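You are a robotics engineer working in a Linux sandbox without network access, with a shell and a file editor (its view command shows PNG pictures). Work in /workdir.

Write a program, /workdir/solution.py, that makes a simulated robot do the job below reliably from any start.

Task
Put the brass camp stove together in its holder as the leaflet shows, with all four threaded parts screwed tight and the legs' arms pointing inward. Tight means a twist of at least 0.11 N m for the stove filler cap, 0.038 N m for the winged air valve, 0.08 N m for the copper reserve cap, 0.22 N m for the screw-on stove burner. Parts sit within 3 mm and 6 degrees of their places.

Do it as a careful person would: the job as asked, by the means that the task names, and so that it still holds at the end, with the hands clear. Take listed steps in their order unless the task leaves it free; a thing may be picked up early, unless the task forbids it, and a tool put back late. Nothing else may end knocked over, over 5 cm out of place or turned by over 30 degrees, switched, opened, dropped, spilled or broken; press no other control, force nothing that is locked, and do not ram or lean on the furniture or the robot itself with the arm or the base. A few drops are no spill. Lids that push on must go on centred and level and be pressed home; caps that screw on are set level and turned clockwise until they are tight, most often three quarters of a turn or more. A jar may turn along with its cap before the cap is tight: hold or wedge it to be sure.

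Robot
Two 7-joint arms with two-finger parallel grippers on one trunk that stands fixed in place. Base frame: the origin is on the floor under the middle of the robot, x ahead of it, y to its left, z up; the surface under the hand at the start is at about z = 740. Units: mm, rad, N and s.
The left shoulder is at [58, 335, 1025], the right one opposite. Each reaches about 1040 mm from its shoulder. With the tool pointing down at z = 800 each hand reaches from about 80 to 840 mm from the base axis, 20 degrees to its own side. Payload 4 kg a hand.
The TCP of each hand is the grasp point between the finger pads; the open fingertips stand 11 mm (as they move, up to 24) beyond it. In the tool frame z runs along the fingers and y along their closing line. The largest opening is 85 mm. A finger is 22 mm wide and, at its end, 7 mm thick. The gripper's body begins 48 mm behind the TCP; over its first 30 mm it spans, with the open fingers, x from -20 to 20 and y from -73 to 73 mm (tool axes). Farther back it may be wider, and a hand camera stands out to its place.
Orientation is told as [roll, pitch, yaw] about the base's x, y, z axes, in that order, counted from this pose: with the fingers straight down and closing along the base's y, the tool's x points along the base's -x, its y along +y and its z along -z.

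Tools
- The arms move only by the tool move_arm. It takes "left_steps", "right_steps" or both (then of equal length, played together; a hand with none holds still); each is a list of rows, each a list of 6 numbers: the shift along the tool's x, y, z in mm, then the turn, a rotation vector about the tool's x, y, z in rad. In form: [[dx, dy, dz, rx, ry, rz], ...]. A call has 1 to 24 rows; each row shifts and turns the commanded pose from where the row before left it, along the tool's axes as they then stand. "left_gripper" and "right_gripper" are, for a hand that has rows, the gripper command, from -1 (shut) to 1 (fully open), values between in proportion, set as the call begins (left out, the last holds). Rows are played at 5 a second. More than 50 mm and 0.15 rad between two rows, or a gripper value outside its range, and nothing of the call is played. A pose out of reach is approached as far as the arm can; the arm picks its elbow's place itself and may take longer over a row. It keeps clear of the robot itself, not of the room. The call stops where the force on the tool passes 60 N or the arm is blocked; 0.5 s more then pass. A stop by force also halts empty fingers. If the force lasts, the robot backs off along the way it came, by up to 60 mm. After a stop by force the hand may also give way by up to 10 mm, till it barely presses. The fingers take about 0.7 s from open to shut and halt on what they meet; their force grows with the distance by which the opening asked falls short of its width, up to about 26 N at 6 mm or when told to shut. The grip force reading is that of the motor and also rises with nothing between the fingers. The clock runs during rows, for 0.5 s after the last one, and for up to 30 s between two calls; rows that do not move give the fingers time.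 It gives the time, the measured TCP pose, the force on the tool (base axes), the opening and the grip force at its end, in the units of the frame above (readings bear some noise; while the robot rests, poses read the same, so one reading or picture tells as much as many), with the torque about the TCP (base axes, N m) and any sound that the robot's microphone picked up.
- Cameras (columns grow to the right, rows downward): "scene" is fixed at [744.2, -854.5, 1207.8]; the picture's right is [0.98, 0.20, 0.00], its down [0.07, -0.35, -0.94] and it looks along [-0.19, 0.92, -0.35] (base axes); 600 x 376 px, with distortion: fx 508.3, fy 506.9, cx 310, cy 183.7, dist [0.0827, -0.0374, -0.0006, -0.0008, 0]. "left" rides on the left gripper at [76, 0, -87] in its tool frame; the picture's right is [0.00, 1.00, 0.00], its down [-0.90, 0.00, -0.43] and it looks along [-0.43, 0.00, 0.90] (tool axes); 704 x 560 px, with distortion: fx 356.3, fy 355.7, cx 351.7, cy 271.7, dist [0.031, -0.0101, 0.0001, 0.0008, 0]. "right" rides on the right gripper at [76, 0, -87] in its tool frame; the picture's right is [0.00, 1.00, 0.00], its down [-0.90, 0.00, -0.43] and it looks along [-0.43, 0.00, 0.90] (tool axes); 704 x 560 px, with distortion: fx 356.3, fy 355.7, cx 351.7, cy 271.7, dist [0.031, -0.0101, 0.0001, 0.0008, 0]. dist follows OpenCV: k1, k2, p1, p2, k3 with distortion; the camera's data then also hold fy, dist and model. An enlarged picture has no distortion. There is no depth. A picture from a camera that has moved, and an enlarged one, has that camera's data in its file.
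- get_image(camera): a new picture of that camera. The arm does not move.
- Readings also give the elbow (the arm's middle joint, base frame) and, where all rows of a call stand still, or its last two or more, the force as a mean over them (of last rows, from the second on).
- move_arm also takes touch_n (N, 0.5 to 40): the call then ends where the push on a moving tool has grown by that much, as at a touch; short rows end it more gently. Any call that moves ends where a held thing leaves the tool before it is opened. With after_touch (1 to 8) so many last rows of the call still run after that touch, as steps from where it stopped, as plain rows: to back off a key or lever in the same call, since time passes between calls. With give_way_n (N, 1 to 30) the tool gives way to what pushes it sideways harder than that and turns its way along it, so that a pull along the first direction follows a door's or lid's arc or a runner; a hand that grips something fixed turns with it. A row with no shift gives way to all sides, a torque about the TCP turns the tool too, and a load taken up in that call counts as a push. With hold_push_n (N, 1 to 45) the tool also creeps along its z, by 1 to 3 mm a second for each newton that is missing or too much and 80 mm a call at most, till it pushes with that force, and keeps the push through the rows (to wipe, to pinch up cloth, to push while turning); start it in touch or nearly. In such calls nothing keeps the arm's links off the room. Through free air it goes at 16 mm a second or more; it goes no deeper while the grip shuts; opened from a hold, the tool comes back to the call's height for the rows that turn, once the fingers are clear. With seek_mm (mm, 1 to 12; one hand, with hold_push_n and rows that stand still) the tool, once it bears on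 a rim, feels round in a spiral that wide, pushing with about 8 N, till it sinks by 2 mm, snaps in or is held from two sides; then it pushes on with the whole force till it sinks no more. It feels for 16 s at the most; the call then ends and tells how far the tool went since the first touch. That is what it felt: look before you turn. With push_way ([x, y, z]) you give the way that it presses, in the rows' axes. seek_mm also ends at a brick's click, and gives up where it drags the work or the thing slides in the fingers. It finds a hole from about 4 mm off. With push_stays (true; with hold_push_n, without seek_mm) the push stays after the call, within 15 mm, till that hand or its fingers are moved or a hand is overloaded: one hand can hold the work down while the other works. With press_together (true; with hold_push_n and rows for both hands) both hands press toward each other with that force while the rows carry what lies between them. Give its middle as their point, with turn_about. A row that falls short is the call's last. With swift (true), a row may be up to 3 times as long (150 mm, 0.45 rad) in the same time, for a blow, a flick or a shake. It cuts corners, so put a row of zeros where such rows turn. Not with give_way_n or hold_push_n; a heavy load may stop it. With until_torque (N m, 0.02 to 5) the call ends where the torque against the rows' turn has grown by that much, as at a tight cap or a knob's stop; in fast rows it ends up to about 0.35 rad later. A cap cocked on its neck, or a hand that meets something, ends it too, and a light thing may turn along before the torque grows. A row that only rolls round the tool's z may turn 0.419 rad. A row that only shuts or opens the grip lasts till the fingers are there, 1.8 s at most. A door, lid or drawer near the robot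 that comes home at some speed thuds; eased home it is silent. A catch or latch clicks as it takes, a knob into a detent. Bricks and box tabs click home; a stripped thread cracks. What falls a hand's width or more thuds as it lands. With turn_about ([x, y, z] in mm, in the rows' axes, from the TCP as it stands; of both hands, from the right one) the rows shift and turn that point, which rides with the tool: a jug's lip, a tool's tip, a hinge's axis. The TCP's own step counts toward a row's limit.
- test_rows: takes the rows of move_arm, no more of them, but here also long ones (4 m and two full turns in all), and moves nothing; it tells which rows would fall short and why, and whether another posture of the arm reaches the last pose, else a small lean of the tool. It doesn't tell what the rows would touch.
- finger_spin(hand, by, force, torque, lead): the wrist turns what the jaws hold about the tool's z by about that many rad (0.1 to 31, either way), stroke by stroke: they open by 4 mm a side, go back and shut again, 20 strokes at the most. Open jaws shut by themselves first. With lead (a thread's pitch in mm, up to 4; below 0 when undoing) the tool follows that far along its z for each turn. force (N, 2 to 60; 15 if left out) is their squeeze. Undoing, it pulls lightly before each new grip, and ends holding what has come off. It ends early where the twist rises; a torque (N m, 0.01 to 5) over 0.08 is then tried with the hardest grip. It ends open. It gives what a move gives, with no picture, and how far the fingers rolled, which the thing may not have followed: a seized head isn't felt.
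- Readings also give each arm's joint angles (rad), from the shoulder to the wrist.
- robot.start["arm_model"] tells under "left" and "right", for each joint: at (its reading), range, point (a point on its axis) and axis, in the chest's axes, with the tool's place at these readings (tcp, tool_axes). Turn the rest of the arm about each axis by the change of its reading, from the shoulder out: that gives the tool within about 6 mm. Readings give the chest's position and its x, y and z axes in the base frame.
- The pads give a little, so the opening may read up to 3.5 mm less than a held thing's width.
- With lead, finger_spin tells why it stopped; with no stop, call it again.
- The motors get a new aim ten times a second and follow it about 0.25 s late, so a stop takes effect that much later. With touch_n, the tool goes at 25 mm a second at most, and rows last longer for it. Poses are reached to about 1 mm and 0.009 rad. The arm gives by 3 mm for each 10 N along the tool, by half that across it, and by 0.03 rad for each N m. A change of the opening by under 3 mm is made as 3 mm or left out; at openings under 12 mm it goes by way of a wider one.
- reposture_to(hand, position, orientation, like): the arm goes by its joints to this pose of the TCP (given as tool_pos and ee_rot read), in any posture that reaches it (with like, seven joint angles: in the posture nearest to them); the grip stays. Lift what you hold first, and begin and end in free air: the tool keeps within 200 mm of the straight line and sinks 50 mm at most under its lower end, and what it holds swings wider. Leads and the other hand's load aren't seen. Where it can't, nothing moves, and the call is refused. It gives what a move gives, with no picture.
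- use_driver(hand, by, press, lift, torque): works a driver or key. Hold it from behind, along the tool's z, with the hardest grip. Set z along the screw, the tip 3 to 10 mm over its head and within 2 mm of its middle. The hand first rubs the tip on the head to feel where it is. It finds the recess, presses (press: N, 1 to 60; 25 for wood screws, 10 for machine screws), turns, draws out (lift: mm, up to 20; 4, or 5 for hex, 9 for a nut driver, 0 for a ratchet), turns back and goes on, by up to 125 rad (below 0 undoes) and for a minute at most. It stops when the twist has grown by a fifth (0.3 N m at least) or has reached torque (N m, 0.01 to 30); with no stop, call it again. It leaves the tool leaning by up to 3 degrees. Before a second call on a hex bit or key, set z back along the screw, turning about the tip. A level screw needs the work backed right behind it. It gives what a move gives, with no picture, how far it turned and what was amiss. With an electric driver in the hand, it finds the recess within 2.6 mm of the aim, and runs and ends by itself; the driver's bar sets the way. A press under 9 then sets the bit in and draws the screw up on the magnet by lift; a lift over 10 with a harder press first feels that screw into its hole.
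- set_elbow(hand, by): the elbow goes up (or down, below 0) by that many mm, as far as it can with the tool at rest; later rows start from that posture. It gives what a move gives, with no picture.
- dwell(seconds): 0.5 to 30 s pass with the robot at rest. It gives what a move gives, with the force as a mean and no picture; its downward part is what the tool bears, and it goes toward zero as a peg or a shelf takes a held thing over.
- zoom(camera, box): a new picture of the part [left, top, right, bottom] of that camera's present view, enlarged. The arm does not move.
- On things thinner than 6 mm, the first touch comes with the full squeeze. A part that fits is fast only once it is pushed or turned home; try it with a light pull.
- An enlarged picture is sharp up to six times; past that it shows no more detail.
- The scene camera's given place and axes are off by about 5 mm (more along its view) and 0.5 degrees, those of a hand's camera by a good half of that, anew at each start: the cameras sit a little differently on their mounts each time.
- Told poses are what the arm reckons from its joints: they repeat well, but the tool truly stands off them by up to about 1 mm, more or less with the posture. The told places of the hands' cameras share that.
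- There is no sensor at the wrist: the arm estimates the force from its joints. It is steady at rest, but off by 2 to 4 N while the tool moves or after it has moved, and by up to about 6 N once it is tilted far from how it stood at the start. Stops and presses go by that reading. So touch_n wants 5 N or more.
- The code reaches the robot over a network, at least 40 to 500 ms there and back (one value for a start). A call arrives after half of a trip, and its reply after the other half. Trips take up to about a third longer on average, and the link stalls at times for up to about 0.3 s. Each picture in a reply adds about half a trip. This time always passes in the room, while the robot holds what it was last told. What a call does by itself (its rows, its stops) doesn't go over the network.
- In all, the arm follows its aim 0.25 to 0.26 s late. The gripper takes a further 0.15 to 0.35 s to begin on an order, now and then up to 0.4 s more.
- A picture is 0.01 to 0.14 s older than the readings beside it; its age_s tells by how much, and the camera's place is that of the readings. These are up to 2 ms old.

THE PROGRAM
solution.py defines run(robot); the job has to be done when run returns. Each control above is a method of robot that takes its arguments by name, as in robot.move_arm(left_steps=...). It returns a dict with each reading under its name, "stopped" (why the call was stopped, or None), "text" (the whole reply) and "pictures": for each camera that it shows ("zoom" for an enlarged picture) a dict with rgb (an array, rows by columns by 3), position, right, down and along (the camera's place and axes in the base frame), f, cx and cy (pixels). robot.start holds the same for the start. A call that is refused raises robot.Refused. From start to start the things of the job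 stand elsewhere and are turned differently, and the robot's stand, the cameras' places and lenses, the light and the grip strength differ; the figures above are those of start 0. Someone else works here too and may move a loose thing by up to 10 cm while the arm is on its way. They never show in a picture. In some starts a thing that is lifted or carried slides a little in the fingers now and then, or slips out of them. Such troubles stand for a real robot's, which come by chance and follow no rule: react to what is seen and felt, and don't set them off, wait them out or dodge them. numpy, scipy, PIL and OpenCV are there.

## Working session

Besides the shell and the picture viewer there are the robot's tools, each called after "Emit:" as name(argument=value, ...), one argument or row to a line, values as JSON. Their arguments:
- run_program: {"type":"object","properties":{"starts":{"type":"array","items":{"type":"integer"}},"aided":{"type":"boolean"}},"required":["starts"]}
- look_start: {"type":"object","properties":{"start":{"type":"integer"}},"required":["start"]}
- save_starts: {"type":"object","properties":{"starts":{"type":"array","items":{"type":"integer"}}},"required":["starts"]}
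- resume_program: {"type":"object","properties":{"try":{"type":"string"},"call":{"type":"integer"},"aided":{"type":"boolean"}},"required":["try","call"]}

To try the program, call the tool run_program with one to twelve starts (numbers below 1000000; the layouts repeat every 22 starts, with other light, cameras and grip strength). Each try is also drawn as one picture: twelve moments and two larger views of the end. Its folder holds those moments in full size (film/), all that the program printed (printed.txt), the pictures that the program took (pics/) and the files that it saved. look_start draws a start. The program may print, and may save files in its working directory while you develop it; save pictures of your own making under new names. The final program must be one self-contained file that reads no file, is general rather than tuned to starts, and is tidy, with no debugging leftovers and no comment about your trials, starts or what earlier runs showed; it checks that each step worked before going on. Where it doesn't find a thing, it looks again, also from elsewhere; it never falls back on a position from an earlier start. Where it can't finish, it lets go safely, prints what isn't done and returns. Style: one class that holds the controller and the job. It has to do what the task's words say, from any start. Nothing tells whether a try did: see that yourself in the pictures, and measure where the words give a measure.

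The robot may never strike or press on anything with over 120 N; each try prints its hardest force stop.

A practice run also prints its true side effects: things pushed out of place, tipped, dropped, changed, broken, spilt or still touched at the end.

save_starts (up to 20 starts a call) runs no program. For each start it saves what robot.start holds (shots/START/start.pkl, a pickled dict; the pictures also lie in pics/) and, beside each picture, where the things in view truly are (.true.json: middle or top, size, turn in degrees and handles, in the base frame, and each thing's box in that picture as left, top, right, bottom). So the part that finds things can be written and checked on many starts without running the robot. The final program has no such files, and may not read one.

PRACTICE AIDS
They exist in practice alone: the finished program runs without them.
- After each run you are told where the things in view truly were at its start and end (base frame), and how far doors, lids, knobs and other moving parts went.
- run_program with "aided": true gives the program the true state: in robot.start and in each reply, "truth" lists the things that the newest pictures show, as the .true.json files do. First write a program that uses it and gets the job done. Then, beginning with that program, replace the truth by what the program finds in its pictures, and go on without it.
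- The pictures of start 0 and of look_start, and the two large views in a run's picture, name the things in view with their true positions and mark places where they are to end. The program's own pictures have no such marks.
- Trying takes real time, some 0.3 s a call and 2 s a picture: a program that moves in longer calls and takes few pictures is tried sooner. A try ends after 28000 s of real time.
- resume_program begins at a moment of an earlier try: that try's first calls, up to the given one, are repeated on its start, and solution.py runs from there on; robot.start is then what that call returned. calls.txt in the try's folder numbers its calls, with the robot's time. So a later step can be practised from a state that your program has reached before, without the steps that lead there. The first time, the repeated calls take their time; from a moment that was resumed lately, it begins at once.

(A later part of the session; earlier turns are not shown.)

```bash
cd /workdir && cat src/20_things.py src/30_arm.py
```

```text
# ---------------------------------------------------------------- the stove kit

TABLE = 740.0
BODY_FOOT = TABLE + 9
SOCKETS = [turned(Z, at) @ frame((71, 0, 0)) for at in (90, 210, 330)]
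FILLER_NECK, RESERVE_STUD = (0, -45), (-39, 22.5)
PUMP = turned(Z, 30) @ frame((0, 0, 45)) @ turned(Y, 90)
ANY_ROLL = range(0, 360, 15)

BODY = shape(
    [tube(64.1, 10, 66, soft=(2, 8)), hexagon(16.5, 66, 78.2, 30), tube(5.9, 78.2, 94, soft=(0, 1.2)),
     tube(8.4, 66, 76.9, at=FILLER_NECK, soft=(0, 1.2)), tube(5.9, 66, 77.3, at=RESERVE_STUD, soft=(0, 1.2))]
    + [box(x, y, (0, 58.3), pose=socket) for socket in SOCKETS for x, y in (
        ((-6.5, 6.5), (3.85, 6.5)), ((-6.5, 6.5), (-6.5, -3.85)),
        ((3.85, 6.5), (-3.85, 3.85)), ((-6.5, -3.85), (-3.85, 3.85)))],
    plain=[tube(9, 62, 93, pose=PUMP)] + [box((-6, 15), (-15, 15), (0, 11), pose=socket) for socket in SOCKETS])
HOLDER = shape(
    [box(x, y, (-9, 10.5)) for x, y in (((-85.5, 96.6), (-78.7, -68.4)), ((-85.5, 96.6), (81.9, 92.2)),
                                        ((-85.5, -75.2), (-68.4, 81.9)), ((86.3, 96.6), (-68.4, 81.9)))],
    6, plain=[box((-76, 87), (-69, 82), (-9, 0))])
FRAME_BOARD = shape(
    [box((-80, 80), (-165, 165), (0, 12))] + [box((x - 16, x + 16), (-131, -99), (12, 32)) for x in (-50, 0, 50)],
    5, plain=[box((x - 4, x + 4), (30, 150), (12, 22)) for x in (-30, 30)])
BURNER_BOARD = shape([box((-75, 75), (-135, 135), (0, 12)), tube(5.7, 12, 23, at=(-33, 85))], 4)
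LEAFLET_FACE = frame((0, -96, 0)) @ turned(X, -27)
LEAFLET = shape([box((-210, 210), (0, 1), (0, 299), pose=LEAFLET_FACE)], 12,
                plain=[prism([(-93, 0), (96, 0), (41, 262)], -208, 208, pose=frame(axes=np.c_[Y, Z, X]))])


def hold(width, band, at=(0, 0), rolls=(0,), cover=5):
    """A place for the pads: they close on a line along the part's axis, over the heights in band."""
    return Record(width=width, band=band, cover=cover,
                  frames=[frame((*at, sum(band) / 2)) @ turned(Z, roll) for roll in rolls])


def cap(radius, height, bore, bevel, extra=()):
    return shape([tube(radius, 0, height - .9, bore, soft=(.5, .8)), tube(radius - bevel, height - 3, height), *extra],
                 1.2)


def kind(name, thing, colour, holds, seats, mouth, rests, rolls=ANY_ROLL, looks=(0,), drop=0.0, thread=None):
    """One sort of part.

    seats: where it ends, in the body's frame; mouth: the height at which it first meets its seat;
    rests: the (tilt, roll) in which it can lie on a flat top; rolls: turns about its axis that leave it
    the same for the job; looks: turns about its axis that look different; drop: how far it may slide
    home by itself; thread: the twist to ask for, the pitch and the run-down after it is set on.
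    """
    low, high = thing.points.min(0), thing.points.max(0)
    thing.middle = np.array([0, 0, (low[2] + high[2]) / 2])
    return Record(name=name, shape=thing, colour=colour, holds=holds, seats=seats, mouth=mouth, rests=rests,
                  rolls=list(rolls), looks=looks, drop=drop, thread=thread,
                  size=np.linalg.norm(thing.points - thing.middle, axis=1).max())


def thread(twist, pitch, run):
    return Record(twist=twist, pitch=pitch, run=run)


CAP_RESTS = [(0, 0), (90, 0), (180, 0)]
FILLER = kind("filler cap", cap(12.6, 14, 8.8, .95, [tube(2.95, 14, 21.8, soft=(0, .8))]), "brass",
              [hold(25.4, (1, 13))], [frame((*FILLER_NECK, 68))], 77, [(0, 0), (90, 0), (141, 0)],
              thread=thread(.25, 1.2, 3.7))
RESERVE = kind("reserve cap", cap(11.3, 18, 6.8, .95), "copper",
               [hold(22.6, (1, 16.5))], [frame((*RESERVE_STUD, 68))], 77.3, CAP_RESTS,
               thread=thread(.18, 1.2, 3.7))
VALVE = kind("air valve", shape([tube(6.4, 0, 9.8, 3), box((-12.3, 12.3), (-2.1, 2.1), (8.8, 20.5), 1.7)], .9), "brass",
             [hold(24.6, (11, 20), rolls=(90,), cover=4)], [frame((*FILLER_NECK, 83))], 89.8, [(114, 90), (0, 0)],
             rolls=(0, 180), looks=(0, 45, 90, 135), thread=thread(.07, 1.0, 3))
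CUP = kind("spirit cup", shape([tube(24, 0, 3.3, 6.7, soft=(2.4, 0)), tube(24, 3.3, 12.4, 22.5)], 1.6), "brass",
           [hold(48, (2.5, 12))], [frame((0, 0, 78.2))], 94, CAP_RESTS, drop=6)
BURNER = kind("burner", shape([hexagon(17.7, 0, 14.2), tube(18.9, 30.6, 35, soft=(1, 0)), tube(18.9, 35, 46, 16.3),
                               tube(6, 35, 54, soft=(0, 1.6))], 1.5, plain=[tube(7, 14.2, 30.6)]), "brass",
              [hold(37.8, (31.5, 46), cover=7)], [frame((0, 0, 82))], 94, [(71, 0), (0, 0), (149, 0)],
              looks=(0, 30), thread=thread(.35, 1.2, 4))
INNER = kind("inner flame cap", cap(10.2, 17.8, 6.6, .85), "steel",
             [hold(20, (0, 16.5), cover=4)], [frame((0, 0, 119))], 136, CAP_RESTS, drop=9)
OUTER = kind("outer flame cap", cap(14.75, 23.6, 11.4, .75), "black",
             [hold(30, (0, 22.5))], [frame((0, 0, 117))], 137, CAP_RESTS, drop=6)
WINDSHIELD = kind("windshield", shape([tube(29, 0, 70, 27.5)], 2.5), "steel",
                  [hold(58, (30, 70), cover=10)], [frame((0, 0, 66))], 141, CAP_RESTS)
LEG = kind("leg", shape([box((-3.4, 3.4), (-3.4, 3.4), (0, 30), .5), tube(3.25, 30, 137, soft=(0, 2)),
                         box((0, 31.8), (-2.5, 2.5), (119.8, 126), .5)], 2), "steel",
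           [hold(6.5, (100, 134), rolls=(0, 180), cover=15)],
           [socket @ frame((0, 0, 30)) @ turned(Z, 180) for socket in SOCKETS], 58.3, [(0, 0), (90, 90), (90, -90)],
           rolls=(0,), looks=range(0, 360, 30))
RING = kind("pot ring", shape([tube(63.3, 0, 4, 37)] + [box((38.5, 62.1), (-2.5, 2.5), (4, 12.7), .5, turned(Z, at))
                                                        for at in range(0, 360, 60)], 3), "black",
            [hold(28, (0, 4), at=(0, 49.3), rolls=(0, 180), cover=3.5)], [frame((0, 0, 156.3))], 167, [(0, 0)],
            rolls=range(0, 360, 60), looks=(0, 15, 30, 45))
ORDER = [FILLER, RESERVE, VALVE, CUP, BURNER, INNER, OUTER, WINDSHIELD, LEG, LEG, LEG, RING]


# ---------------------------------------------------------------- the arms and hands

SIDES = {"left": 1, "right": -1}
UPPER_ARM, FOREARM, WRIST_TO_TCP = 420.8, 314.3, 309.5
POINTING_DOWN = frame(axes=np.diag([-1.0, 1, -1]))
CAMERA = frame((76, 0, -87), np.array([[0, -.9026, -.4305], [1, 0, 0], [0, -.4305, .9026]]))
FULL_OPENING = 85.3
ELBOW_SWING = .3
PAD_LENGTH = 37.5


def shoulder(hand):
    return np.array([60, 330 * SIDES[hand], 1024.7])


def attitude(yaw, pitch=0.0, at=(0, 0, 0)):
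    return frame(at) @ turned(Z, yaw) @ turned(Y, pitch) @ POINTING_DOWN


def fingertip(opening):
    """How far the fingertips stand beyond the TCP; the fingers swing on links."""
    return -32.6 + np.sqrt(57.15 ** 2 - (opening / 2 - 5.1) ** 2)


def zyz(axes):
    return (np.arctan2(axes[..., 1, 2], axes[..., 0, 2]), np.arccos(np.clip(axes[..., 2, 2], -1, 1)),
            np.arctan2(axes[..., 2, 1], -axes[..., 2, 0]))


def posture(hand, poses, swing=ELBOW_SWING):
    """The arm for a stack of tool poses, with its elbow up and swung outward."""
    side, root = SIDES[hand], shoulder(hand)
    wrist = poses[:, :3, 3] - WRIST_TO_TCP * poses[:, :3, 2]
    span = np.linalg.norm(wrist - root, axis=1, keepdims=True)
    out = unit(wrist - root)
    up = unit(Z - out * out[:, 2:])
    up = up * np.cos(swing) + np.cross(up, out) * side * np.sin(swing)
    bend = np.clip((UPPER_ARM ** 2 + span ** 2 - FOREARM ** 2) / (2 * UPPER_ARM * span), -1, 1)
    upper = bend * out + np.sqrt(1 - bend ** 2) * up
    elbow = root + UPPER_ARM * upper
    lower, hinge = unit(wrist - elbow), np.cross(up, out)
    forearm = np.stack([np.cross(hinge, lower), hinge, lower], -1)
    a1, a2, a3 = zyz(np.stack([np.cross(hinge, upper), hinge, upper], -1))
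    a4 = np.arccos(np.clip((upper * lower).sum(1), -1, 1))
    a5, a6, a7 = zyz(forearm.transpose(0, 2, 1) @ poses[:, :3, :3] * [-1, -1, 1])
    span = span[:, 0]
    slack = np.min([(731 - span) / 100, (span - 270) / 100, 2.9 - abs(a5), a6 - .2, 1.97 - a6, 2.92 - abs(a7),
                    (wrist[:, 0] - 150) / 100, (wrist[:, 1] * side + 220) / 100], axis=0)
    return Record(joints=np.c_[-side * a1, a2, side * a3, a4, side * a5, a6, side * a7], slack=slack,
                  wrist=wrist, elbow=elbow, forearm=forearm, wrist_angles=np.c_[a5, a6, a7])


def sweep(hand, start, goal, by_joints):
    """Tool poses from start to goal; by_joints, the wrist turns the way its joints' ranges allow."""
    ends = posture(hand, np.array([start, goal]))
    turn = np.linalg.norm(np.diff(ends.wrist_angles, axis=0) if by_joints else turn_between(start, goal))
    poses = between(start, goal, int(max(gap_between(start, goal) / 22, turn / .065)) + 1)
    if by_joints:
        wrists = np.zeros_like(poses)
        wrists[:, :3, 3] = np.linspace(*ends.wrist, len(poses))
        bends = Rotation.from_euler("ZYZ", np.linspace(*ends.wrist_angles, len(poses))).as_matrix()
        poses[:, :3, :3] = posture(hand, wrists).forearm @ bends * [-1, -1, 1]
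    return poses


def hand_solids(opening):
    """What of the hand its own camera sees, in the tool frame."""
    half, tip = opening / 2, fingertip(opening)
    solids = [box((-16, 16), (-40, 40), (-100, -51))]
    for side in (1, -1):
        links = [(half + 1, tip - 37), (6, -81), (62, -90), (half + 33, tip - 46), (half + 14, tip - 37)]
        solids += [box((-11.4, 11.4), (side * (half + .3), side * (half + 7.5)), (tip - PAD_LENGTH, tip + .6)),
                   box((-8, 8), (side * (half + 6), side * (half + 14)), (tip - PAD_LENGTH, tip - 5)),
                   prism(links, -20, 20, pose=frame(axes=np.c_[side * Y, Z, side * X]))]
    return solids


def hand_balls(opening):
    """Rows of centre and radius that fill the hand and wrist, in the tool frame."""
    half, tip = opening / 2, fingertip(opening)

    def grid(xs, ys, zs, radius):
        return [(x, y, z, radius) for x in xs for y in ys for z in zs]

    balls = grid([0], [0], range(-135, -330, -30), 50) + grid([0], (-20, 0, 20), (-75, -100), 25)
    balls += grid((55, 82), [0], [-102], 25) + grid([-42], (-10, 10), (-92, -110), 22)
    balls += grid([60], (-34, -12, 12, 34), [-153], 27)
    for side in (1, -1):
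        balls += grid(np.linspace(-11, 11, 5), side * (half + np.array([0, 7])), tip - np.array([0, 4, 9, 15]), 0)
        balls += grid((-7.5, 0, 7.5), [side * (half + 3.5)], tip - np.arange(19, 38, 5), 3.5)
        balls += grid((-4, 4), [side * (half + 9.5)], tip - np.arange(10, 38, 6), 4)
        for a, b in (((half + 9, tip - 45), (13, -81)), ((half + 25, tip - 50), (60, -82))):
            balls += [(x, side * y, z, 10) for x in (-11, 0, 11) for y, z in np.linspace(a, b, 5)]
    return np.array(balls)


def clearance(hand, poses, balls, solids, limit=25.0):
    """For each tool pose, the least room between the arm with its balls and the table or the solids."""
    arm = posture(hand, poses)
    forearm = arm.wrist[:, None] + np.linspace(.12, 1, 8)[:, None] * (arm.elbow - arm.wrist)[:, None]
    centres = np.concatenate([balls[:, :3] @ poses[:, :3, :3].transpose(0, 2, 1) + poses[:, None, :3, 3], forearm], 1)
    radii = np.r_[balls[:, 3], np.linspace(60, 95, 8)]
    room = np.minimum(centres[..., 2] - radii - TABLE, limit)
    low, high = centres.min(0) - radii[:, None] - limit, centres.max(0) + radii[:, None] + limit
    for s in solids:
        middle = apply(s.pose, Z * sum(s.z) / 2)
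        extent = np.abs(s.pose[:3, 2]) * (s.z[1] - s.z[0]) / 2 + s.radius * np.linalg.norm(s.pose[:3, :2], axis=1)
        near = ((low < middle + extent) & (high > middle - extent)).all(1)
        if near.any():
            room[:, near] = np.minimum(room[:, near], distance([s], centres[:, near]) - radii[near])
    return room.min(1)


def load_balls(kind, in_hand):
    points = kind.shape.points[::max(1, len(kind.shape.points) // 120)]
    return np.c_[apply(in_hand, points), np.zeros(len(points))]


def parking(hand):
    return attitude(60 * SIDES[hand], 0, (320, 440 * SIDES[hand], 1100))


def raised(hand, pose, height):
    """The pose lifted to this height and drawn back as far as the arm's reach demands."""
    pose = shifted(pose, Z * max(0, height - pose[2, 3]))
    out = pose[:3, 3] - WRIST_TO_TCP * pose[:3, 2] - shoulder(hand)
    over = np.linalg.norm(out[:2]) - np.sqrt(max(722 ** 2 - out[2] ** 2, 1))
    return shifted(pose, -unit(out * [1, 1, 0]) * max(over, 0))


def route(hand, start, goal, balls, solids):
    """Poses from start to goal that keep the arm in reach and clear of the solids, or None."""
    ends = np.array([start, goal])
    room = min(14, clearance(hand, ends, balls, solids).min() - .5)
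    slack = min(0, posture(hand, ends).slack.min() - .05)
    ways = [[start, goal]] + [[start, raised(hand, start, height), raised(hand, goal, height), goal]
                              for height in (860, 920, 990, 1070)]
    ways += [[*way[:2], attitude(yaw, 0, (470, 150 * SIDES[hand], 1070)), *way[2:]]
             for way in ways[2::2] for yaw in (0, 90, 180, 270)]
    for way, by_joints in itertools.product(ways, (False, True)):
        legs = [sweep(hand, a, b, by_joints and np.linalg.norm(turn_between(a, b)) > .3)
                for a, b in zip(way, way[1:]) if not np.allclose(a, b)] or [ends]
        poses = np.concatenate(legs)
        arm = posture(hand, poses)
        if arm.slack.min() > slack and np.abs(np.diff(arm.wrist_angles, axis=0)).max() < .25 \
                and clearance(hand, poses, balls, solids).min() > room:
            return [pose for leg in legs for pose in (*leg[2:-1:2], leg[-1])]
    return None


def effort(hand, poses, start):
    """About how many seconds it takes to get to each pose."""
    turns = Rotation.from_matrix(start[:3, :3].T @ poses[:, :3, :3]).magnitude()
    winding = np.abs(posture(hand, poses).wrist_angles - posture(hand, start[None]).wrist_angles).max(1)
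    return np.max([np.linalg.norm(poses[:, :3, 3] - start[:3, 3], axis=1) / 150, turns / .5, winding / .5], axis=0)


def standpoints(hand, point, backs, balls, solids, lowest):
    """Free tool poses that point at the point from these distances."""
    leans = [np.eye(4)] + [turned(Z, at) @ turned(Y, tilt) @ turned(Z, -at)
                           for tilt in (20, 40) for at in range(0, 360, 45)]
    poses = np.array([frame(point) @ lean @ attitude(yaw) @ frame((0, 0, -back))
                      for lean in leans for yaw in range(0, 360, 30) for back in backs])
    poses = poses[(posture(hand, poses).slack > .15) & (poses[:, 2, 3] > lowest)]
    return poses[clearance(hand, poses, balls, solids) > 20] if len(poses) else poses


def pick_standpoints(hand, poses, start, points, solids, count):
    """Some of the poses, near each other, from which the points show from different sides."""
    if not len(poses):
        return []
    eyes = (poses @ CAMERA)[:, :3, 3]
    sights = unit(eyes - points.mean(0))
    rays = np.repeat(eyes, len(points), 0)
    covered = hidden(solids, np.tile(points, (len(eyes), 1)), rays).reshape(len(eyes), -1).mean(1)
    cost = 30 * covered + 25 * np.maximum(.72 - sights[:, 2], 0) + np.linalg.norm(eyes - points.mean(0), axis=1) / 60
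    apart, chosen = np.full(len(poses), .85), []
    for _ in range(count):
        best = np.argmin(cost + effort(hand, poses, chosen[-1] if chosen else start) - 16 * apart)
        chosen.append(poses[best])
        apart = np.minimum(apart, np.linalg.norm(sights - sights[best], axis=1))
    return chosen
```

```bash
cd /workdir && cat src/40_vision.py src/50_job.py
```

```text
# ---------------------------------------------------------------- finding shapes in pictures

def make_view(picture, screen=(), mount=np.eye(4)):
    """A picture ready for measuring; screen holds the solids of the hand that took it."""
    u, _, v = np.linalg.svd(np.c_[picture["right"], picture["down"], picture["along"]])
    told = frame(picture["position"], u @ v)
    levels = [cv2.GaussianBlur(np.log(picture["rgb"].astype(np.float32) + 20), (0, 0), .6)]
    for _ in range(4):
        levels.append(cv2.pyrDown(levels[-1]))
    return Record(told=told, pose=told @ mount, levels=levels, maps={}, white=np.zeros(3), screen=screen,
                  f=np.array([picture["f"], picture.get("fy", picture["f"])]),
                  centre=np.array([picture["cx"], picture["cy"]]), bend=picture.get("dist", (0, 0))[:2],
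                  size=np.array(picture["rgb"].shape[1::-1]))


def project(view, points):
    p = (points - view.pose[:3, 3]) @ view.pose[:3, :3]
    flat = p[..., :2] / np.maximum(p[..., 2:], 1)
    r2 = np.minimum((flat * flat).sum(-1, keepdims=True), 2)
    return flat * (1 + view.bend[0] * r2 + view.bend[1] * r2 * r2) * view.f + view.centre


def shows(view, points, others=()):
    """Tells for each point whether it lies in the picture with nothing before it."""
    uv = project(view, points)
    seen = ((uv > 3) & (uv < view.size - 4)).all(1)
    if seen.any():
        seen[seen] = ~hidden([*view.screen, *others], points[seen], view.pose[:3, 3])
    return seen


def pixel_size(view, point):
    return max((point - view.pose[:3, 3]) @ view.pose[:3, 2], 50) / view.f[0]


def level_for(view, point, millimetres):
    return int(np.clip(np.log2(millimetres / pixel_size(view, point)) + .3, 0, 4))


def sample(image, uv):
    grid = uv.reshape(-1, uv.shape[-2], 2).astype(np.float32)
    values = cv2.remap(image, grid, None, cv2.INTER_LINEAR, borderMode=cv2.BORDER_REPLICATE)
    return values.reshape(*uv.shape[:-1], -1)


def in_the_way(view, point, size, solids):
    """Those solids that stand near the line of sight to a thing of this size."""
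    line = point + np.linspace(0, 1, 16)[:, None] * unit(view.pose[:3, 3] - point) * 240
    return [s for s in solids if distance([s], line).min() < size + 10]


def visible_outline(thing, pose, view, others):
    points, across = outline(thing, pose, view.pose[:3, 3])
    seen = shows(view, points + unit(view.pose[:3, 3] - points) * 2.5, others) if len(points) else []
    return points[seen], across[seen]


def edges_near(view, points, across, step):
    """Offsets and strengths of the picture's edges on short lines across the given edge points."""
    middle = points.mean(0)
    step = max(step, .75 * pixel_size(view, middle))
    level = level_for(view, middle, step)
    along = np.cross(unit(view.pose[:3, 3] - points), across)
    k = np.arange(-9, 10)
    uv = project(view, points)
    du, dv = (project(view, points + way * step) - uv for way in (across, along))
    grid = uv[:, None, None] + k[:, None, None] * du[:, None, None] + np.arange(-2, 3)[:, None] * dv[:, None, None]
    values = sample(view.levels[level], grid.reshape(len(points), -1, 2) / 2 ** level)
    values = values.reshape(len(points), len(k), 5, 3).mean(2)
    slope = np.linalg.norm(values[:, 2:] - values[:, :-2], axis=-1)
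    a, b, c = slope[:, 1:-3], slope[:, 2:-2], slope[:, 3:-1]
    rise = np.maximum(b - np.minimum(slope[:, :-4], slope[:, 4:]), 0) * ((b >= a) & (b > c))
    offsets = (k[3:-3] + np.clip(.5 * (a - c) / np.minimum(a - 2 * b + c, -1e-6), -.5, .5)) * step
    return offsets, rise ** 2 / (rise ** 2 + .06 ** 2), step


def fit(thing, pose, views, freedom, steps, others=(), axes=np.eye(3)):
    """Moves a shape until its edges lie on those in the pictures.

    freedom is how far it may be off: three shifts (mm) and three turns (degrees), in the given axes.
    The result tells the share of its edges that were found, and their surplus over those that were not.
    """
    stiff = (np.array(freedom, float) * np.repeat([1, np.pi / 180], 3) + 1e-5) ** -2
    size = np.linalg.norm(thing.points - thing.middle, axis=1).max()
    blocks = [in_the_way(view, apply(pose, thing.middle), size, others) for view in views]
    moved = np.zeros(6)
    for step in steps:
        middle = apply(pose, thing.middle)
        rows = []
        for view, block in zip(views, blocks):
            points, across = visible_outline(thing, pose, view, block)
            if len(points) > 5:
                offsets, strengths, used = edges_near(view, points, across, step)
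                rows.append(np.c_[across @ axes, np.cross(points - middle, across) @ axes,
                                  np.full(len(points), used), offsets, strengths])
        if not rows:
            return Record(pose=pose, share=0.0, surplus=0.0, count=0)
        rates, used, offsets, strengths = np.split(np.vstack(rows), [6, 7, 20], axis=1)
        change = np.zeros(6)
        for width in (2.4, 1.8, 1.4, 1.1, 1.0):
            pull = strengths * np.exp(-.5 * ((offsets - (rates @ change)[:, None]) / (width * used)) ** 2)
            total = pull.sum(1)
            weight = total / (total + .15) / (4 * used[:, 0] ** 2)
            aim = (pull * offsets).sum(1) / (total + 1e-9)
            change = np.linalg.solve(rates.T @ (rates * weight[:, None]) + np.diag(stiff),
                                     rates.T @ (weight * aim) - stiff * moved)
        moved += change
        turn = Rotation.from_rotvec(axes @ change[3:]).as_matrix()
        pose = frame(middle + axes @ change[:3], turn) @ frame(-middle) @ pose
    found = pull.max(1)
    return Record(pose=pose, share=float(found.mean()), surplus=float((found - .4).sum()), count=len(found))


def edge_maps(view, level):
    """For eight directions, how much each pixel looks like an edge across that direction."""
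    if level not in view.maps:
        gx, gy = (cv2.Sobel(view.levels[level], -1, *order) / 4 for order in ((1, 0), (0, 1)))
        xx, xy, yy = (gx * gx).sum(2), (gx * gy).sum(2), (gy * gy).sum(2)
        power = xx + yy + 1e-9
        maps = [((xx * c * c + 2 * xy * c * s + yy * s * s) / power) ** 4 * power / (power + .12 ** 2)
                for c, s in ((np.cos(at), np.sin(at)) for at in np.arange(8) * np.pi / 8)]
        view.maps[level] = np.pad(255 * np.array(maps), ((0, 0), (1, 1), (1, 1)), constant_values=50).astype(np.uint8)
    return view.maps[level]


def search(thing, poses, shifts, views, grain, others=(), keep=4):
    """Tries each pose with each shift and gives the best few; grain is the spacing of the shifts."""
    middle = apply(poses[0], thing.middle) + shifts.mean(0)
    size = np.linalg.norm(thing.points - thing.middle, axis=1).max()
    blocks = [in_the_way(view, middle, size, others) for view in views]
    ranked = []
    for pose in poses:
        total, weight = np.zeros(len(shifts)), .3
        for view, block in zip(views, blocks):
            points, across = outline(thing, pose, view.pose[:3, 3])
            every = max(1, len(points) // 70)
            points, across = points[::every], across[::every]
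            seen = shows(view, points + unit(view.pose[:3, 3] - points) * (2.5 + 2 * grain), block)
            if seen.sum() < 6:
                continue
            points, across = points[seen], across[seen]
            level = level_for(view, middle, grain * .7)
            maps = edge_maps(view, level)
            way = project(view, points + across) - project(view, points)
            bins = np.round(np.arctan2(way[:, 1], way[:, 0]) * 8 / np.pi).astype(int) % 8
            uv = np.clip(project(view, points + shifts[:, None]) / 2 ** level + 1.5, 0,
                         np.array(maps.shape[:0:-1]) - 1).astype(int)
            total += maps[bins, uv[..., 1], uv[..., 0]].sum(1) / 255 / len(seen)
            weight += seen.mean()
        ranked.append((total.max() / weight, shifted(pose, shifts[total.argmax()])))
    ranked.sort(key=lambda entry: -entry[0])
    return [Record(pose=pose, share=share) for share, pose in ranked[:keep]]


def lattice(xs, ys, zs=(0,)):
    return np.array(list(itertools.product(xs, ys, zs)), float)


def spread(reach, step):
    return np.arange(-round(reach / step), round(reach / step) + 1) * step


def colours(view, points, millimetres):
    """Log colours at the points, with the camera's cast taken out."""
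    level = level_for(view, points.mean(0), millimetres)
    uv = project(view, points) / 2 ** level
    rows = np.resize(uv, (-(-len(uv) // 500), 500, 2))
    return sample(view.levels[level], rows).reshape(-1, 3)[:len(uv)] - view.white


def greyest(logs):
    """The middle colour of the greyer half of these."""
    strength = np.linalg.norm(logs - logs.mean(1, keepdims=True), axis=1)
    return np.median(logs[strength <= np.median(strength)], axis=0)


def likeness(colour, logs):
    """How well log colours, counted from the table's grey, suit a material: from 0 to 1."""
    def above(value, limit, soft):
        return 1 / (1 + np.exp(np.clip((limit - value) / soft, -30, 30)))

    red, yellow, light = logs[:, 0] - logs[:, 1], logs[:, 1] - logs[:, 2], logs.mean(1)
    gold, warmth = yellow - 1.5 * red, red + yellow
    return {"brass": lambda: above(gold, .12, .025) * above(yellow, .25, .04),
            "copper": lambda: above(-gold, .2, .03) * above(red, .2, .03),
            "black": lambda: above(-light, .45, .06) * above(-warmth, -.15, .04),
            "steel": lambda: above(-abs(gold), -.16, .025) * above(-warmth, -.55, .06),
            "wood": lambda: above(warmth, .22, .04) * above(-abs(gold), -.14, .025),
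            "paper": lambda: above(light, .12, .04) * above(-warmth, -.18, .04)}[colour]()


def vote(colour, points, views, millimetres, others=()):
    """How well each point shows a material in those pictures that see it, and how many do."""
    total, count = np.zeros(len(points)), np.zeros(len(points))
    for view in views:
        seen = shows(view, points, others)
        if seen.any():
            total[seen] += likeness(colour, colours(view, points[seen], millimetres))
            count += seen
    return total, count


def tint(thing, colour, pose, views, others=()):
    """The share of a thing that shows its colour."""
    total, count = vote(colour, apply(pose, thing.core), views, 1, others)
    return total.sum() / (count.sum() + 3)


def peaks(scores, places, apart, count):
    """Indices of the best places that lie so far apart."""
    scores, found = scores.copy(), []
    while len(found) < count and scores.max() > 0:
        found.append(scores.argmax())
        scores[np.linalg.norm(places - places[found[-1]], axis=1) < apart] = 0
    return found


def find_large(thing, colour, base, views, others=(), tries=5):
    """A thing that stands level with its origin at this height, anywhere before the robot."""
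    xs, ys = np.arange(100, 1200, 10.0), np.arange(-650, 650, 10.0)
    places, maps = lattice(xs, ys), {}
    layers = np.round(thing.core[:, 2] / 25) * 25
    for layer in set(layers):
        points = places + Z * (base + layer)
        total, count = vote(colour, points, views, 6, others)
        maps[layer] = (total / (count + 1) * (distance(others, points) > 0)).reshape(len(xs), -1)
    scores = []
    for yaw in range(0, 360, 10):
        cells = np.round(apply(turned(Z, yaw), thing.core)[:, :2] / 10).astype(int)
        scores.append(sum(np.roll(maps[layer], -cell, (0, 1)) for layer, cell in zip(layers, cells)).ravel())
    found, scores = [], np.array(scores)
    for at in peaks(scores.max(0), places, 80, tries):
        poses = [frame(places[at] + Z * base) @ turned(Z, yaw) for yaw in range(0, 360, 6)]
        found += search(thing, poses, lattice(spread(66, 6), spread(66, 6)), views, 7, others, 3)
    fits = [fit(thing, each.pose, views, (12, 12, 0, 0, 0, 6), (4, 3, 2, 1.5, 1.5), others) for each in found]
    for each in fits:
        each.score = each.share * each.count / (each.count + len(thing.edges) / 4) \
            * tint(thing, colour, each.pose, views, others) ** .5
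    return sorted(fits, key=lambda each: -each.score)


def calibrate(views, body):
    """The body's pose and how a camera sits on its mount, from its pictures of the body from many sides."""
    marks = lattice((-60, 60), (-60, 60), (50, 90))
    fits = [fit(BODY, body, [view], (6, 6, 6, 1, 1, 2), (2.5, 1.8, 1.2, .8, .5, .4, .3)) for view in views]
    seen = [project(view, apply(found.pose, marks)) for view, found in zip(views, fits)]

    def unpack(x):
        mount = frame(x[3:6], Rotation.from_rotvec(x[6:] / 500).as_matrix())
        for view in views:
            view.pose = view.told @ mount
        return shifted(body, (*x[:2], 0)) @ turned(Z, x[2]), mount

    def misses(x):
        points = apply(unpack(x)[0], marks)
        return np.concatenate([x[3:] / 6] + [(project(view, points) - uv).ravel() * pixel_size(view, points[0])
                                             * found.share for view, found, uv in zip(views, fits, seen)])

    return unpack(optimize.least_squares(misses, np.zeros(9), loss="soft_l1", f_scale=.5).x)


def lying(kind, rests, step):
    """Turns that tilt and roll a part as listed and point it every way, about step degrees apart."""
    turns = []
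    for tilt, roll in rests:
        count = int(360 * np.sin(np.radians(tilt)) / step)
        ways = np.arange(count) * 360 / count if count else kind.looks
        turns += [turned(Z, way) @ turned(Y, tilt) @ turned(Z, roll) @ frame(-kind.shape.middle) for way in ways]
    return turns


def best_fits(kind, found, views, grain, others):
    """Fits a part from each of these finds; the fits that explain most come first."""
    freedom = [2 * grain] * 3 + [np.degrees(3 * grain / kind.size)] * 3
    fits = [fit(kind.shape, each.pose, views, freedom, grain * np.array([.6, .45, .3, .2, .15]), others)
            for each in found]
    for each in fits:
        each.tint = tint(kind.shape, kind.colour, each.pose, views, others)
        each.score = each.share * each.count / (each.count + len(kind.shape.edges) / 8) * min(1, .2 + 1.3 * each.tint)
    return sorted(fits, key=lambda each: -each.score)


def ground(solids, places):
    """The places, set down on the highest wide top under each."""
    places = np.c_[places[:, :2], np.full(len(places), TABLE)]
    for s in solids:
        if s.radius > 60 and s.pose[2, 2] > .99:
            top = s.pose[2, 3] + s.z[1]
            places[(distance([s], places * [1, 1, 0] + Z * (top - .5)) < 0) & (places[:, 2] < top), 2] = top
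    return places


def hunt(kind, rests, views, middle, reach, others):
    """The likeliest poses of a part that rests in one of these ways within reach of a place."""
    grain, found = 3, []
    turns = lying(kind, rests, np.clip(400 / kind.size, 6, 24))
    turns = [shifted(turn, -Z * apply(turn, kind.shape.points)[:, 2].min()) for turn in turns]
    marks = apply(turns[0], kind.shape.core[:8])
    for block in ground(others, middle + lattice(spread(reach, 63), spread(reach, 63))):
        places = ground(others, block + lattice(spread(30, grain), spread(30, grain)))
        points = (places[:, None] + marks).reshape(-1, 3)
        seeing = [view for view in views if shows(view, points[::61]).mean() > .3]
        total, count = (v.reshape(len(places), -1).sum(1) for v in vote(kind.colour, points, seeing, 2))
        free = distance(others, places + Z * apply(turns[0], kind.shape.middle)[2]) > 2
        places = places[free & (total > .25 * count + 1)]
        if len(places):
            shifts = np.vstack([places, places + Z * 9]) - block
            found += search(kind.shape, [shifted(turn, block) for turn in turns], shifts, seeing, grain, others, 3)
    return best_fits(kind, sorted(found, key=lambda each: -each.share)[:14], views, grain, others)


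# ---------------------------------------------------------------- the job

class StoveJob:
    """Works with one arm at a time and keeps track of where everything is.

    A step that goes wrong raises RuntimeError; the part is then looked for and tried again.
    """

    def __init__(self, robot):
        self.robot, self.reply = robot, dict(robot.start)
        self.hand, self.still, self.held = "left", True, None
        self.lenses = {hand: robot.start["pictures"][hand] for hand in SIDES}
        self.mounts = {hand: np.eye(4) for hand in SIDES}
        self.whites = {hand: np.zeros(3) for hand in SIDES}
        self.body, self.fixtures = None, []
        self.parts = [Record(kind=kind, pose=None, seat=None, done=False) for kind in ORDER]

    # ------------------------------------------------------------ moving

    def call(self, control, **arguments):
        try:
            self.reply.update(getattr(self.robot, control)(**arguments))
        except self.robot.Refused as refusal:
            raise RuntimeError(f"{control} was refused: {refusal}") from refusal
        self.still = control in ("dwell", "zoom", "get_image")
        return self.reply["stopped"]

    def tool(self, hand=None):
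        hand = hand or self.hand
        axes = Rotation.from_euler("xyz", self.reply[hand + "_ee_rot"]).as_matrix()
        return frame(self.reply[hand + "_tool_pos"], axes) @ POINTING_DOWN

    def opening(self, hand=None):
        return float(np.clip(self.reply[(hand or self.hand) + "_finger_gap"], 0, FULL_OPENING))

    def play(self, poses, step=48, **options):
        """Moves from where the tool is through the poses and tells why it stopped, if it did."""
        rows = []
        for start, goal in zip([self.tool(), *poses], poses):
            count = int(max(gap_between(start, goal) / step, np.linalg.norm(turn_between(start, goal)) / .145)) + 1
            way = between(start, goal, count)
            rows += [[*(np.linalg.inv(a) @ b)[:3, 3].tolist(), *turn_between(a, b).tolist()]
                     for a, b in zip(way, way[1:])]
        for first in range(0, len(rows), 24):
            if self.call("move_arm", **{self.hand + "_steps": rows[first:first + 24]}, **options):
                break
        return self.reply["stopped"]

    def rest(self):
        if not self.still:
            self.call("dwell", seconds=.5)

    def obstacles(self, *but):
        solids = [*self.fixtures, *(placed(BODY.solids, self.body) if self.body is not None else [])]
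        for part in self.parts:
            if part.pose is not None and not any(part is other for other in (self.held, *but)):
                solids += placed(part.kind.shape.solids, part.pose)
        return solids

    def balls(self):
        balls = hand_balls(self.opening())
        return np.vstack([balls, load_balls(self.held.kind, self.held.in_hand)]) if self.held else balls

    def travel(self, goal):
        """Goes to a pose in free air along a way that is clear of everything known."""
        for _ in range(3):
            way = route(self.hand, self.tool(), goal, self.balls(), self.obstacles())
            if way is None:
                raise RuntimeError("no clear way")
            stopped = self.play(way)
            if gap_between(self.tool(), goal) < 4 and np.linalg.norm(turn_between(self.tool(), goal)) < .04:
                return
            self.unwind(stopped)
        raise RuntimeError("the arm did not get there")

    def unwind(self, stopped):
        """Brings an arm that fell short back into the posture that the routes are planned for."""
        high = raised(self.hand, self.tool(), 1080)
        self.play([high])
        goal = parking(self.hand)
        self.call("reposture_to", hand=self.hand, position=goal[:3, 3].tolist(),
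                  orientation=Rotation.from_matrix((goal @ POINTING_DOWN)[:3, :3]).as_euler("xyz").tolist(),
                  like=posture(self.hand, goal[None]).joints[0].tolist())

    def use(self, hand):
        """Parks the other arm and makes this one the working arm."""
        self.hand = next(other for other in SIDES if other != hand)
        if gap_between(self.tool(), parking(self.hand)) > 30:
            self.travel(parking(self.hand))
        self.hand = hand

    # ------------------------------------------------------------ looking

    def snap(self, box):
        self.rest()
        self.call("zoom", camera=self.hand, box=[int(round(v)) for v in box])
        screen = placed(hand_solids(self.opening()), self.tool())
        view = make_view(self.reply["pictures"]["zoom"], screen, self.mounts[self.hand])
        view.white, view.hand = self.whites[self.hand], self.hand
        return view

    def look(self, point, radius):
        """An enlarged picture of what lies within radius of the point."""
        lens, eye = self.lenses[self.hand], self.tool() @ CAMERA @ self.mounts[self.hand]
        p = apply(np.linalg.inv(eye), point)
        size = np.array(lens["rgb"].shape[1::-1])
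        half = size * np.clip(radius * lens["f"] / max(p[2], 50) / size[1], 1 / 12, 1 / 2)
        corner = np.clip(p[:2] / max(p[2], 50) * lens["f"] + (lens["cx"], lens["cy"]) - half, 0, size - 2 * half)
        return self.snap([*corner, *(corner + 2 * half)])

    def look_round(self, points, radius, backs, count, but=(), lowest=0):
        """Pictures of the points from several sides."""
        views, obstacles = [], self.obstacles(*but)
        poses = standpoints(self.hand, points.mean(0), backs, self.balls(), self.obstacles(), lowest)
        for pose in pick_standpoints(self.hand, poses, self.tool(), points, obstacles, count):
            self.travel(pose)
            views.append(self.look(points.mean(0), radius))
        return views

    def overview(self, hand):
        """Pictures of this hand's half of the table from high up."""
        self.use(hand)
        width, height = self.lenses[hand]["rgb"].shape[1::-1]
        views = []
        for x, pitch in ((350, 0), (560, 0), (700, -18)):
            self.travel(attitude(0, pitch, (x, 20 + 170 * SIDES[hand], 1060)))
            views += [self.snap([left * width, 0, (left + .57) * width, .57 * height]) for left in (0, .43)]
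        return views
```

```bash
cd /workdir && cat dev/wrap.py dev/gather.py dev/lib.py && ls runs && cat /tmp/t12.py /tmp/t7.py /tmp/t10.py
```

```text
# ================= development only
import pickle, time, traceback
np.set_printoptions(precision=2, suppress=True, linewidth=170)
LOG = []
NAMES = {'stove filler cap': FILLER, 'copper reserve cap': RESERVE, 'winged air valve': VALVE, 'spirit cup': CUP,
         'screw-on stove burner': BURNER, 'inner flame cap': INNER, 'black outer flame cap': OUTER,
         'stove windshield': WINDSHIELD, 'stove leg': LEG, 'iron pot ring': RING}
CALLS = [0]; TAG = ['']
_call, _snap, _travel = StoveJob.call, StoveJob.snap, StoveJob.travel
def call(self, control, **a):
    out = _call(self, control, **a); CALLS[0] += 1
    if out: print('  stop', CALLS[0], control, out)
    return out
def snap(self, box):
    v = _snap(self, box)
    LOG.append(dict(tag=TAG[0], call=CALLS[0], hand=self.hand, tool=self.tool(), opening=self.opening(), mount=self.mounts[self.hand], truth=self.reply.get('truth')))
    v.index = len(LOG) - 1
    return v
def swivel(job):
    h = job.hand; T = job.tool(); S = shoulder(h); n = unit(T[:3, 3] - 309.5 * T[:3, 2] - S); e0 = unit(Z - n * n[2]); E = np.array(job.reply[h + '_elbow']) - S
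    return round(float(np.arctan2(E @ np.cross(e0, n) * SIDES[h], E @ e0)), 2)
StoveJob.call, StoveJob.snap = call, snap
def flush():
    pickle.dump(LOG, open('log.pkl', 'wb'))
CLOSE = True
def travel(self, goal):
    t = self.reply['t']; _travel(self, goal)
    print(' go', self.hand[0], goal[:3, 3].round(), 'dt', round(self.reply['t'] - t, 1), 'err', round(gap_between(goal, self.tool()), 1), 'sw', swivel(self), np.array(self.reply[self.hand + '_joint angles']))
_unwind = StoveJob.unwind
def unwind(self, stopped):
    print('UNWIND', stopped, self.reply['text'][-300:], self.reply[self.hand + '_joint angles']); _unwind(self, stopped)
StoveJob.unwind = unwind
def run(robot):
    t0 = time.time(); job = StoveJob(robot); views = []
    try:
        TAG[0] = 'over'
        for h in ('left', 'right'): job.overview(h)
        T = []
        for t in robot.start['truth'] + [t for l in LOG for t in l['truth']]:
            if 'yaw' in t and not any(t['name'] == u['name'] and np.linalg.norm(np.subtract(t['centre'], u['centre'])) < 10 for u in T): T.append(t)
        pickle.dump(T, open('truth.pkl', 'wb'))
        sol = {}
        for i, t in enumerate(T):
            c = np.array(t['centre']); P = frame((*c[:2], TABLE)) @ turned(Z, t['yaw'])
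            if t['name'] == 'brass stove body': job.body = P @ frame((-6.1, -6.75, 9)); sol[i] = placed(HOLDER.solids, job.body)
            elif t['name'] == 'stove leaflet': sol[i] = placed(LEAFLET.solids, P)
            elif t['name'] == 'stove frame board': sol[i] = placed(FRAME_BOARD.solids, P)
            elif t['name'] == 'stove burner board': sol[i] = placed(BURNER_BOARD.solids, P)
            else: sol[i] = [box((-t['size'][0] / 2, t['size'][0] / 2), (-t['size'][1] / 2, t['size'][1] / 2), np.array(t['foot_top_z']) - TABLE, pose=P)]
        job.fixtures = [s for v in sol.values() for s in v]
        for h in ('right', 'left'):
            job.use(h); TAG[0] = 'cal'
            job.look_round(apply(job.body, [[0, 0, 100], [30, 0, 80], [-30, 0, 80]]), 105, (110, 170, 260), 4, lowest=925)
        legs = 0
        if not CLOSE: T = []
        for i, t in sorted(enumerate(T), key=lambda e: -e[1]['centre'][1]):
            if t['name'] in NAMES:
                legs += t['name'] == 'stove leg'
                if t['name'] == 'stove leg' and legs != 2: continue
                c = np.array(t['centre']); k = NAMES[t['name']]
                job.use('left' if c[1] > -20 else 'right'); TAG[0] = t['name']
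                obst = [s for j, v in sol.items() if j != i for s in v]
                pts = c + np.array([[0, 0, 3], [6, 0, 3], [-6, 0, 3], [0, 6, 3], [0, -6, 3]])
                poses = standpoints(job.hand, c, (k.size + 85, k.size + 140), job.balls(), job.obstacles(), 0)
                for pose in pick_standpoints(job.hand, poses, job.tool(), pts, obst, 3):
                    job.travel(pose); job.look(c, k.size + 22)
    except Exception:
        traceback.print_exc()
    flush()
    print('real', round(time.time() - t0), 'sim', job.reply['t'])
import glob,pickle,json,sys,time
for _f in sorted(glob.glob('/workdir/src/[0-8]*.py')): exec(compile(open(_f).read(),_f,'exec'))
np.set_printoptions(precision=2,suppress=True,linewidth=170)
def load(f): return pickle.load(open(f,'rb'))
def rgb_of(view): return (255*np.clip((np.exp(view.levels[0])-20)/255,0,1)**.7).astype(np.uint8)
def draw(view,P,col=(0,255,255),im=None):
    if im is None: im=rgb_of(view).copy()
    for u,v in project(view,P):
        if abs(u)<3000 and abs(v)<3000: cv2.circle(im,(int(u*16),int(v*16)),12,col,-1,cv2.LINE_AA,4)
    return im
def save(f,im): cv2.imwrite(f,im[...,::-1])
def tile(ims,cols,w):
    h=int(w*.8); ims=[cv2.resize(i,(w,h),interpolation=cv2.INTER_AREA) for i in ims]; ims+=[0*ims[0]]*(-len(ims)%cols)
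    return np.vstack([np.hstack(ims[i:i+cols]) for i in range(0,len(ims),cols)])
def truths(s):
    T=[]
    for c in ['scene','left','right']:
        for t in json.load(open(f'/workdir/shots/{s}/pics/000_{c}.true.json'))['things']:
            if not any(t['name']==u['name'] and t['centre']==u['centre'] for u in T): T.append(t)
    return T
NAMES = {'stove filler cap': FILLER, 'copper reserve cap': RESERVE, 'winged air valve': VALVE, 'spirit cup': CUP,
         'screw-on stove burner': BURNER, 'inner flame cap': INNER, 'black outer flame cap': OUTER,
         'stove windshield': WINDSHIELD, 'stove leg': LEG, 'iron pot ring': RING}
RUNS={s:f'/workdir/runs/011_start{s}' for s in (1,5,7,11,13,14,15,16)}; RUNS[0]='/workdir/runs/010_start0'
def picture(f):
    j=json.load(open(f[:-4]+'.json')); j={k:(np.array(v) if isinstance(v,list) else v) for k,v in j.items()}
    j['rgb']=cv2.imread(f)[...,::-1].copy(); return j
def run_views(d,keep=lambda l:True,mounted=False):
    L=load(d+'/log.pkl'); F=sorted(glob.glob(d+'/pics/*_zoom.png'),key=lambda f:int(f.split('/')[-1].split('_')[0]))[-len(L):]; out=[]
    for i,(l,f) in enumerate(zip(L,F)):
        l['index']=i
        if keep(l):
            v=make_view(picture(f),placed(hand_solids(l['opening']),l['tool']),l['mount'] if mounted else np.eye(4)); v.hand=l['hand']; v.tag=l['tag']; v.tool=l['tool']; v.log=l; out.append(v)
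    return out
def start_views(d):
    return [make_view(picture(f'{d}/pics/000_{c}.png')) for c in ('scene','left','right')]
CAL=load('/workdir/dev/cal.pkl')
def calibrated(s,keep):
    V=run_views(RUNS[s],keep)
    for v in V: v.pose=v.told@CAL[s][1][v.hand]
    return V
def true_fixtures(s):
    out=placed(BODY.solids+HOLDER.solids,CAL[s][0])
    for t in load(RUNS[s]+'/truth.pkl'):
        P=frame((*t['centre'][:2],TABLE))@turned(Z,t['yaw']); k={'stove leaflet':LEAFLET,'stove frame board':FRAME_BOARD,'stove burner board':BURNER_BOARD}.get(t['name'])
        if k: out+=placed(k.solids,P)
    return out
def whiten(V,body):
    ring=apply(body,[(r*np.cos(a),r*np.sin(a),-9) for r in (130,160,190) for a in np.arange(0,6.28,.1)])
    for h in set(v.hand for v in V):
        W=[v for v in V if v.hand==h]
        for v in W: v.white=np.zeros(3)
        w=greyest(np.vstack([colours(v,ring,2)[shows(v,ring,placed(BODY.solids[:1],body))] for v in W]))
        for v in W: v.white=w
002_start0
004_start0
005_start0
006_start0
007_start0
008_start10
009_start10
010_start0
010_start13
011_start1
011_start11
011_start13
011_start14
011_start15
011_start16
011_start5
011_start7
exec(open('/workdir/dev/lib.py').read())
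POSES=load('dev/poses.pkl')
for s in map(int,sys.argv[1:]):
    V=calibrated(s,lambda l:l['tag'] in ('over',)); whiten(V,CAL[s][0]); O=true_fixtures(s); T=load(RUNS[s]+'/truth.pkl'); print(s,end=': ')
    for k in (RING,WINDSHIELD,LEG,BURNER,CUP,OUTER,FILLER,RESERVE,VALVE,INNER):
        n=[a for a in NAMES if NAMES[a] is k][0]; C=np.array([t['centre'] for t in T if t['name']==n]); t0=time.time()
        F=hunt(k,k.rests[:1],V,CAL[s][0][:3,3],440,O)
        ok=[np.linalg.norm(C-apply(f.pose,k.shape.middle),axis=1).min()<(20 if k is LEG else 8) for f in F]
        good=[f for f,o in zip(F,ok) if o]; bad=[f for f,o in zip(F,ok) if not o]
        g=f"{good[0].score:.2f}" if good else '--'; b=f"{bad[0].score:.2f}" if bad else '--'
        if k is LEG: g=[round(max([f.score for f in good if np.linalg.norm(c-apply(f.pose,k.shape.middle))<20]+[0]),2) for c in C]
        print(k.name[:4],f"{g}/{b}".replace('0.','.'),f'{time.time()-t0:.0f}s','' if ok[0] else 'BAD',end=' ',flush=True)
        O=O+placed(k.shape.solids,POSES[s,n])
    print()
exec(open('/workdir/dev/lib.py').read())
names=sys.argv[1:]; OUT={}
try: OUT=load('/workdir/dev/poses.pkl')
except: pass
for n,k in NAMES.items():
  if any(a in n for a in names):
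    print(n); ims=[]
    for s in RUNS:
        V=calibrated(s,lambda l:l['tag']==n); O=true_fixtures(s)
        Ts=sorted([t for t in load(RUNS[s]+'/truth.pkl') if t['name']==n],key=lambda t:-t['centre'][1]); t=Ts[len(Ts)//2]; c=np.array(t['centre'])
        if k is LEG: c=c+turned(Z,t["yaw"])[:3,0]*14.5
        step=np.clip(340/k.size,5,22); t0=time.time()
        sh=lattice(spread(8,2),spread(8,2),spread(6,2)); c0=c+[3,-3,1]
        a=best_fit(k,[frame(c0)@T for T in lying(k,k.rests,step)],sh,V,2,O); t1=time.time()
        def show(a): return f"{apply(a.pose,k.shape.middle)-c} tilt {angle(a.pose[:3,2],Z):.0f} h {heading(a.pose[:3,2]):.0f} sh {a.share:.2f} su {a.surplus:.0f}"
        if k.size<50:
            b=best_fit(k,[frame(c0)@T for T in lying(k,[(x,r) for x in np.linspace(0,180,9) for r in (k.looks if 0<x<180 else [0])],22)],sh,V,2,O)
        else: b=a
        print(f" {s:2d} T{t['tilt']:3d} |",show(a),'|',show(b) if b.surplus>a.surplus*1.03 or angle(a.pose[:3,2],b.pose[:3,2])>8 else '',f'{t1-t0:.1f} {time.time()-t1:.1f}')
        a=max(a,b,key=lambda f:f.surplus); OUT[s,n]=a.pose
        ims.append(draw(V[0],visible_outline(k.shape,a.pose,V[0],O)[0]))
    save(f'/tmp/o_{k.name.split()[0]}.png',tile(ims[:8],4,400))
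pickle.dump(OUT,open('/workdir/dev/poses.pkl','wb'))
exec(open('/workdir/dev/lib.py').read())
def err(f,P): return f"{(f.pose-P)[:2,3].round()} {(heading(f.pose[:3,0])-heading(P[:3,0])+180)%360-180:.0f} {f.score:.2f}"
for s,d in RUNS.items():
    T={t['name']:t for t in load(d+'/truth.pkl')}; S=start_views(d)
    for v,h in zip(S,('scene','left','right')): v.hand=h
    V=run_views(d,lambda l:l['tag']=='over'); whiten(V+S,CAL[s][0])
    O=placed(BODY.solids[:1]+HOLDER.solids,CAL[s][0]); print(s,end=' ')
    for n,k,c,W in (('stove leaflet',LEAFLET,'paper',V+S),('stove leaflet',LEAFLET,'paper',S)):
        t0=time.time(); F=find_large(k,c,TABLE,W,O,6); t=T.get(n) or [t for t in truths(s) if t['name']==n][0]; P=frame(t['centre'])@turned(Z,t['yaw'])
        nx=[f for f in F if gap_between(f.pose,F[0].pose)>20 or angle(f.pose[:3,0],F[0].pose[:3,0])>10][0]
        print('|',n[6],err(F[0],P),'/',err(nx,P),f"{time.time()-t0:.0f}s",end=' ')
    print()
```

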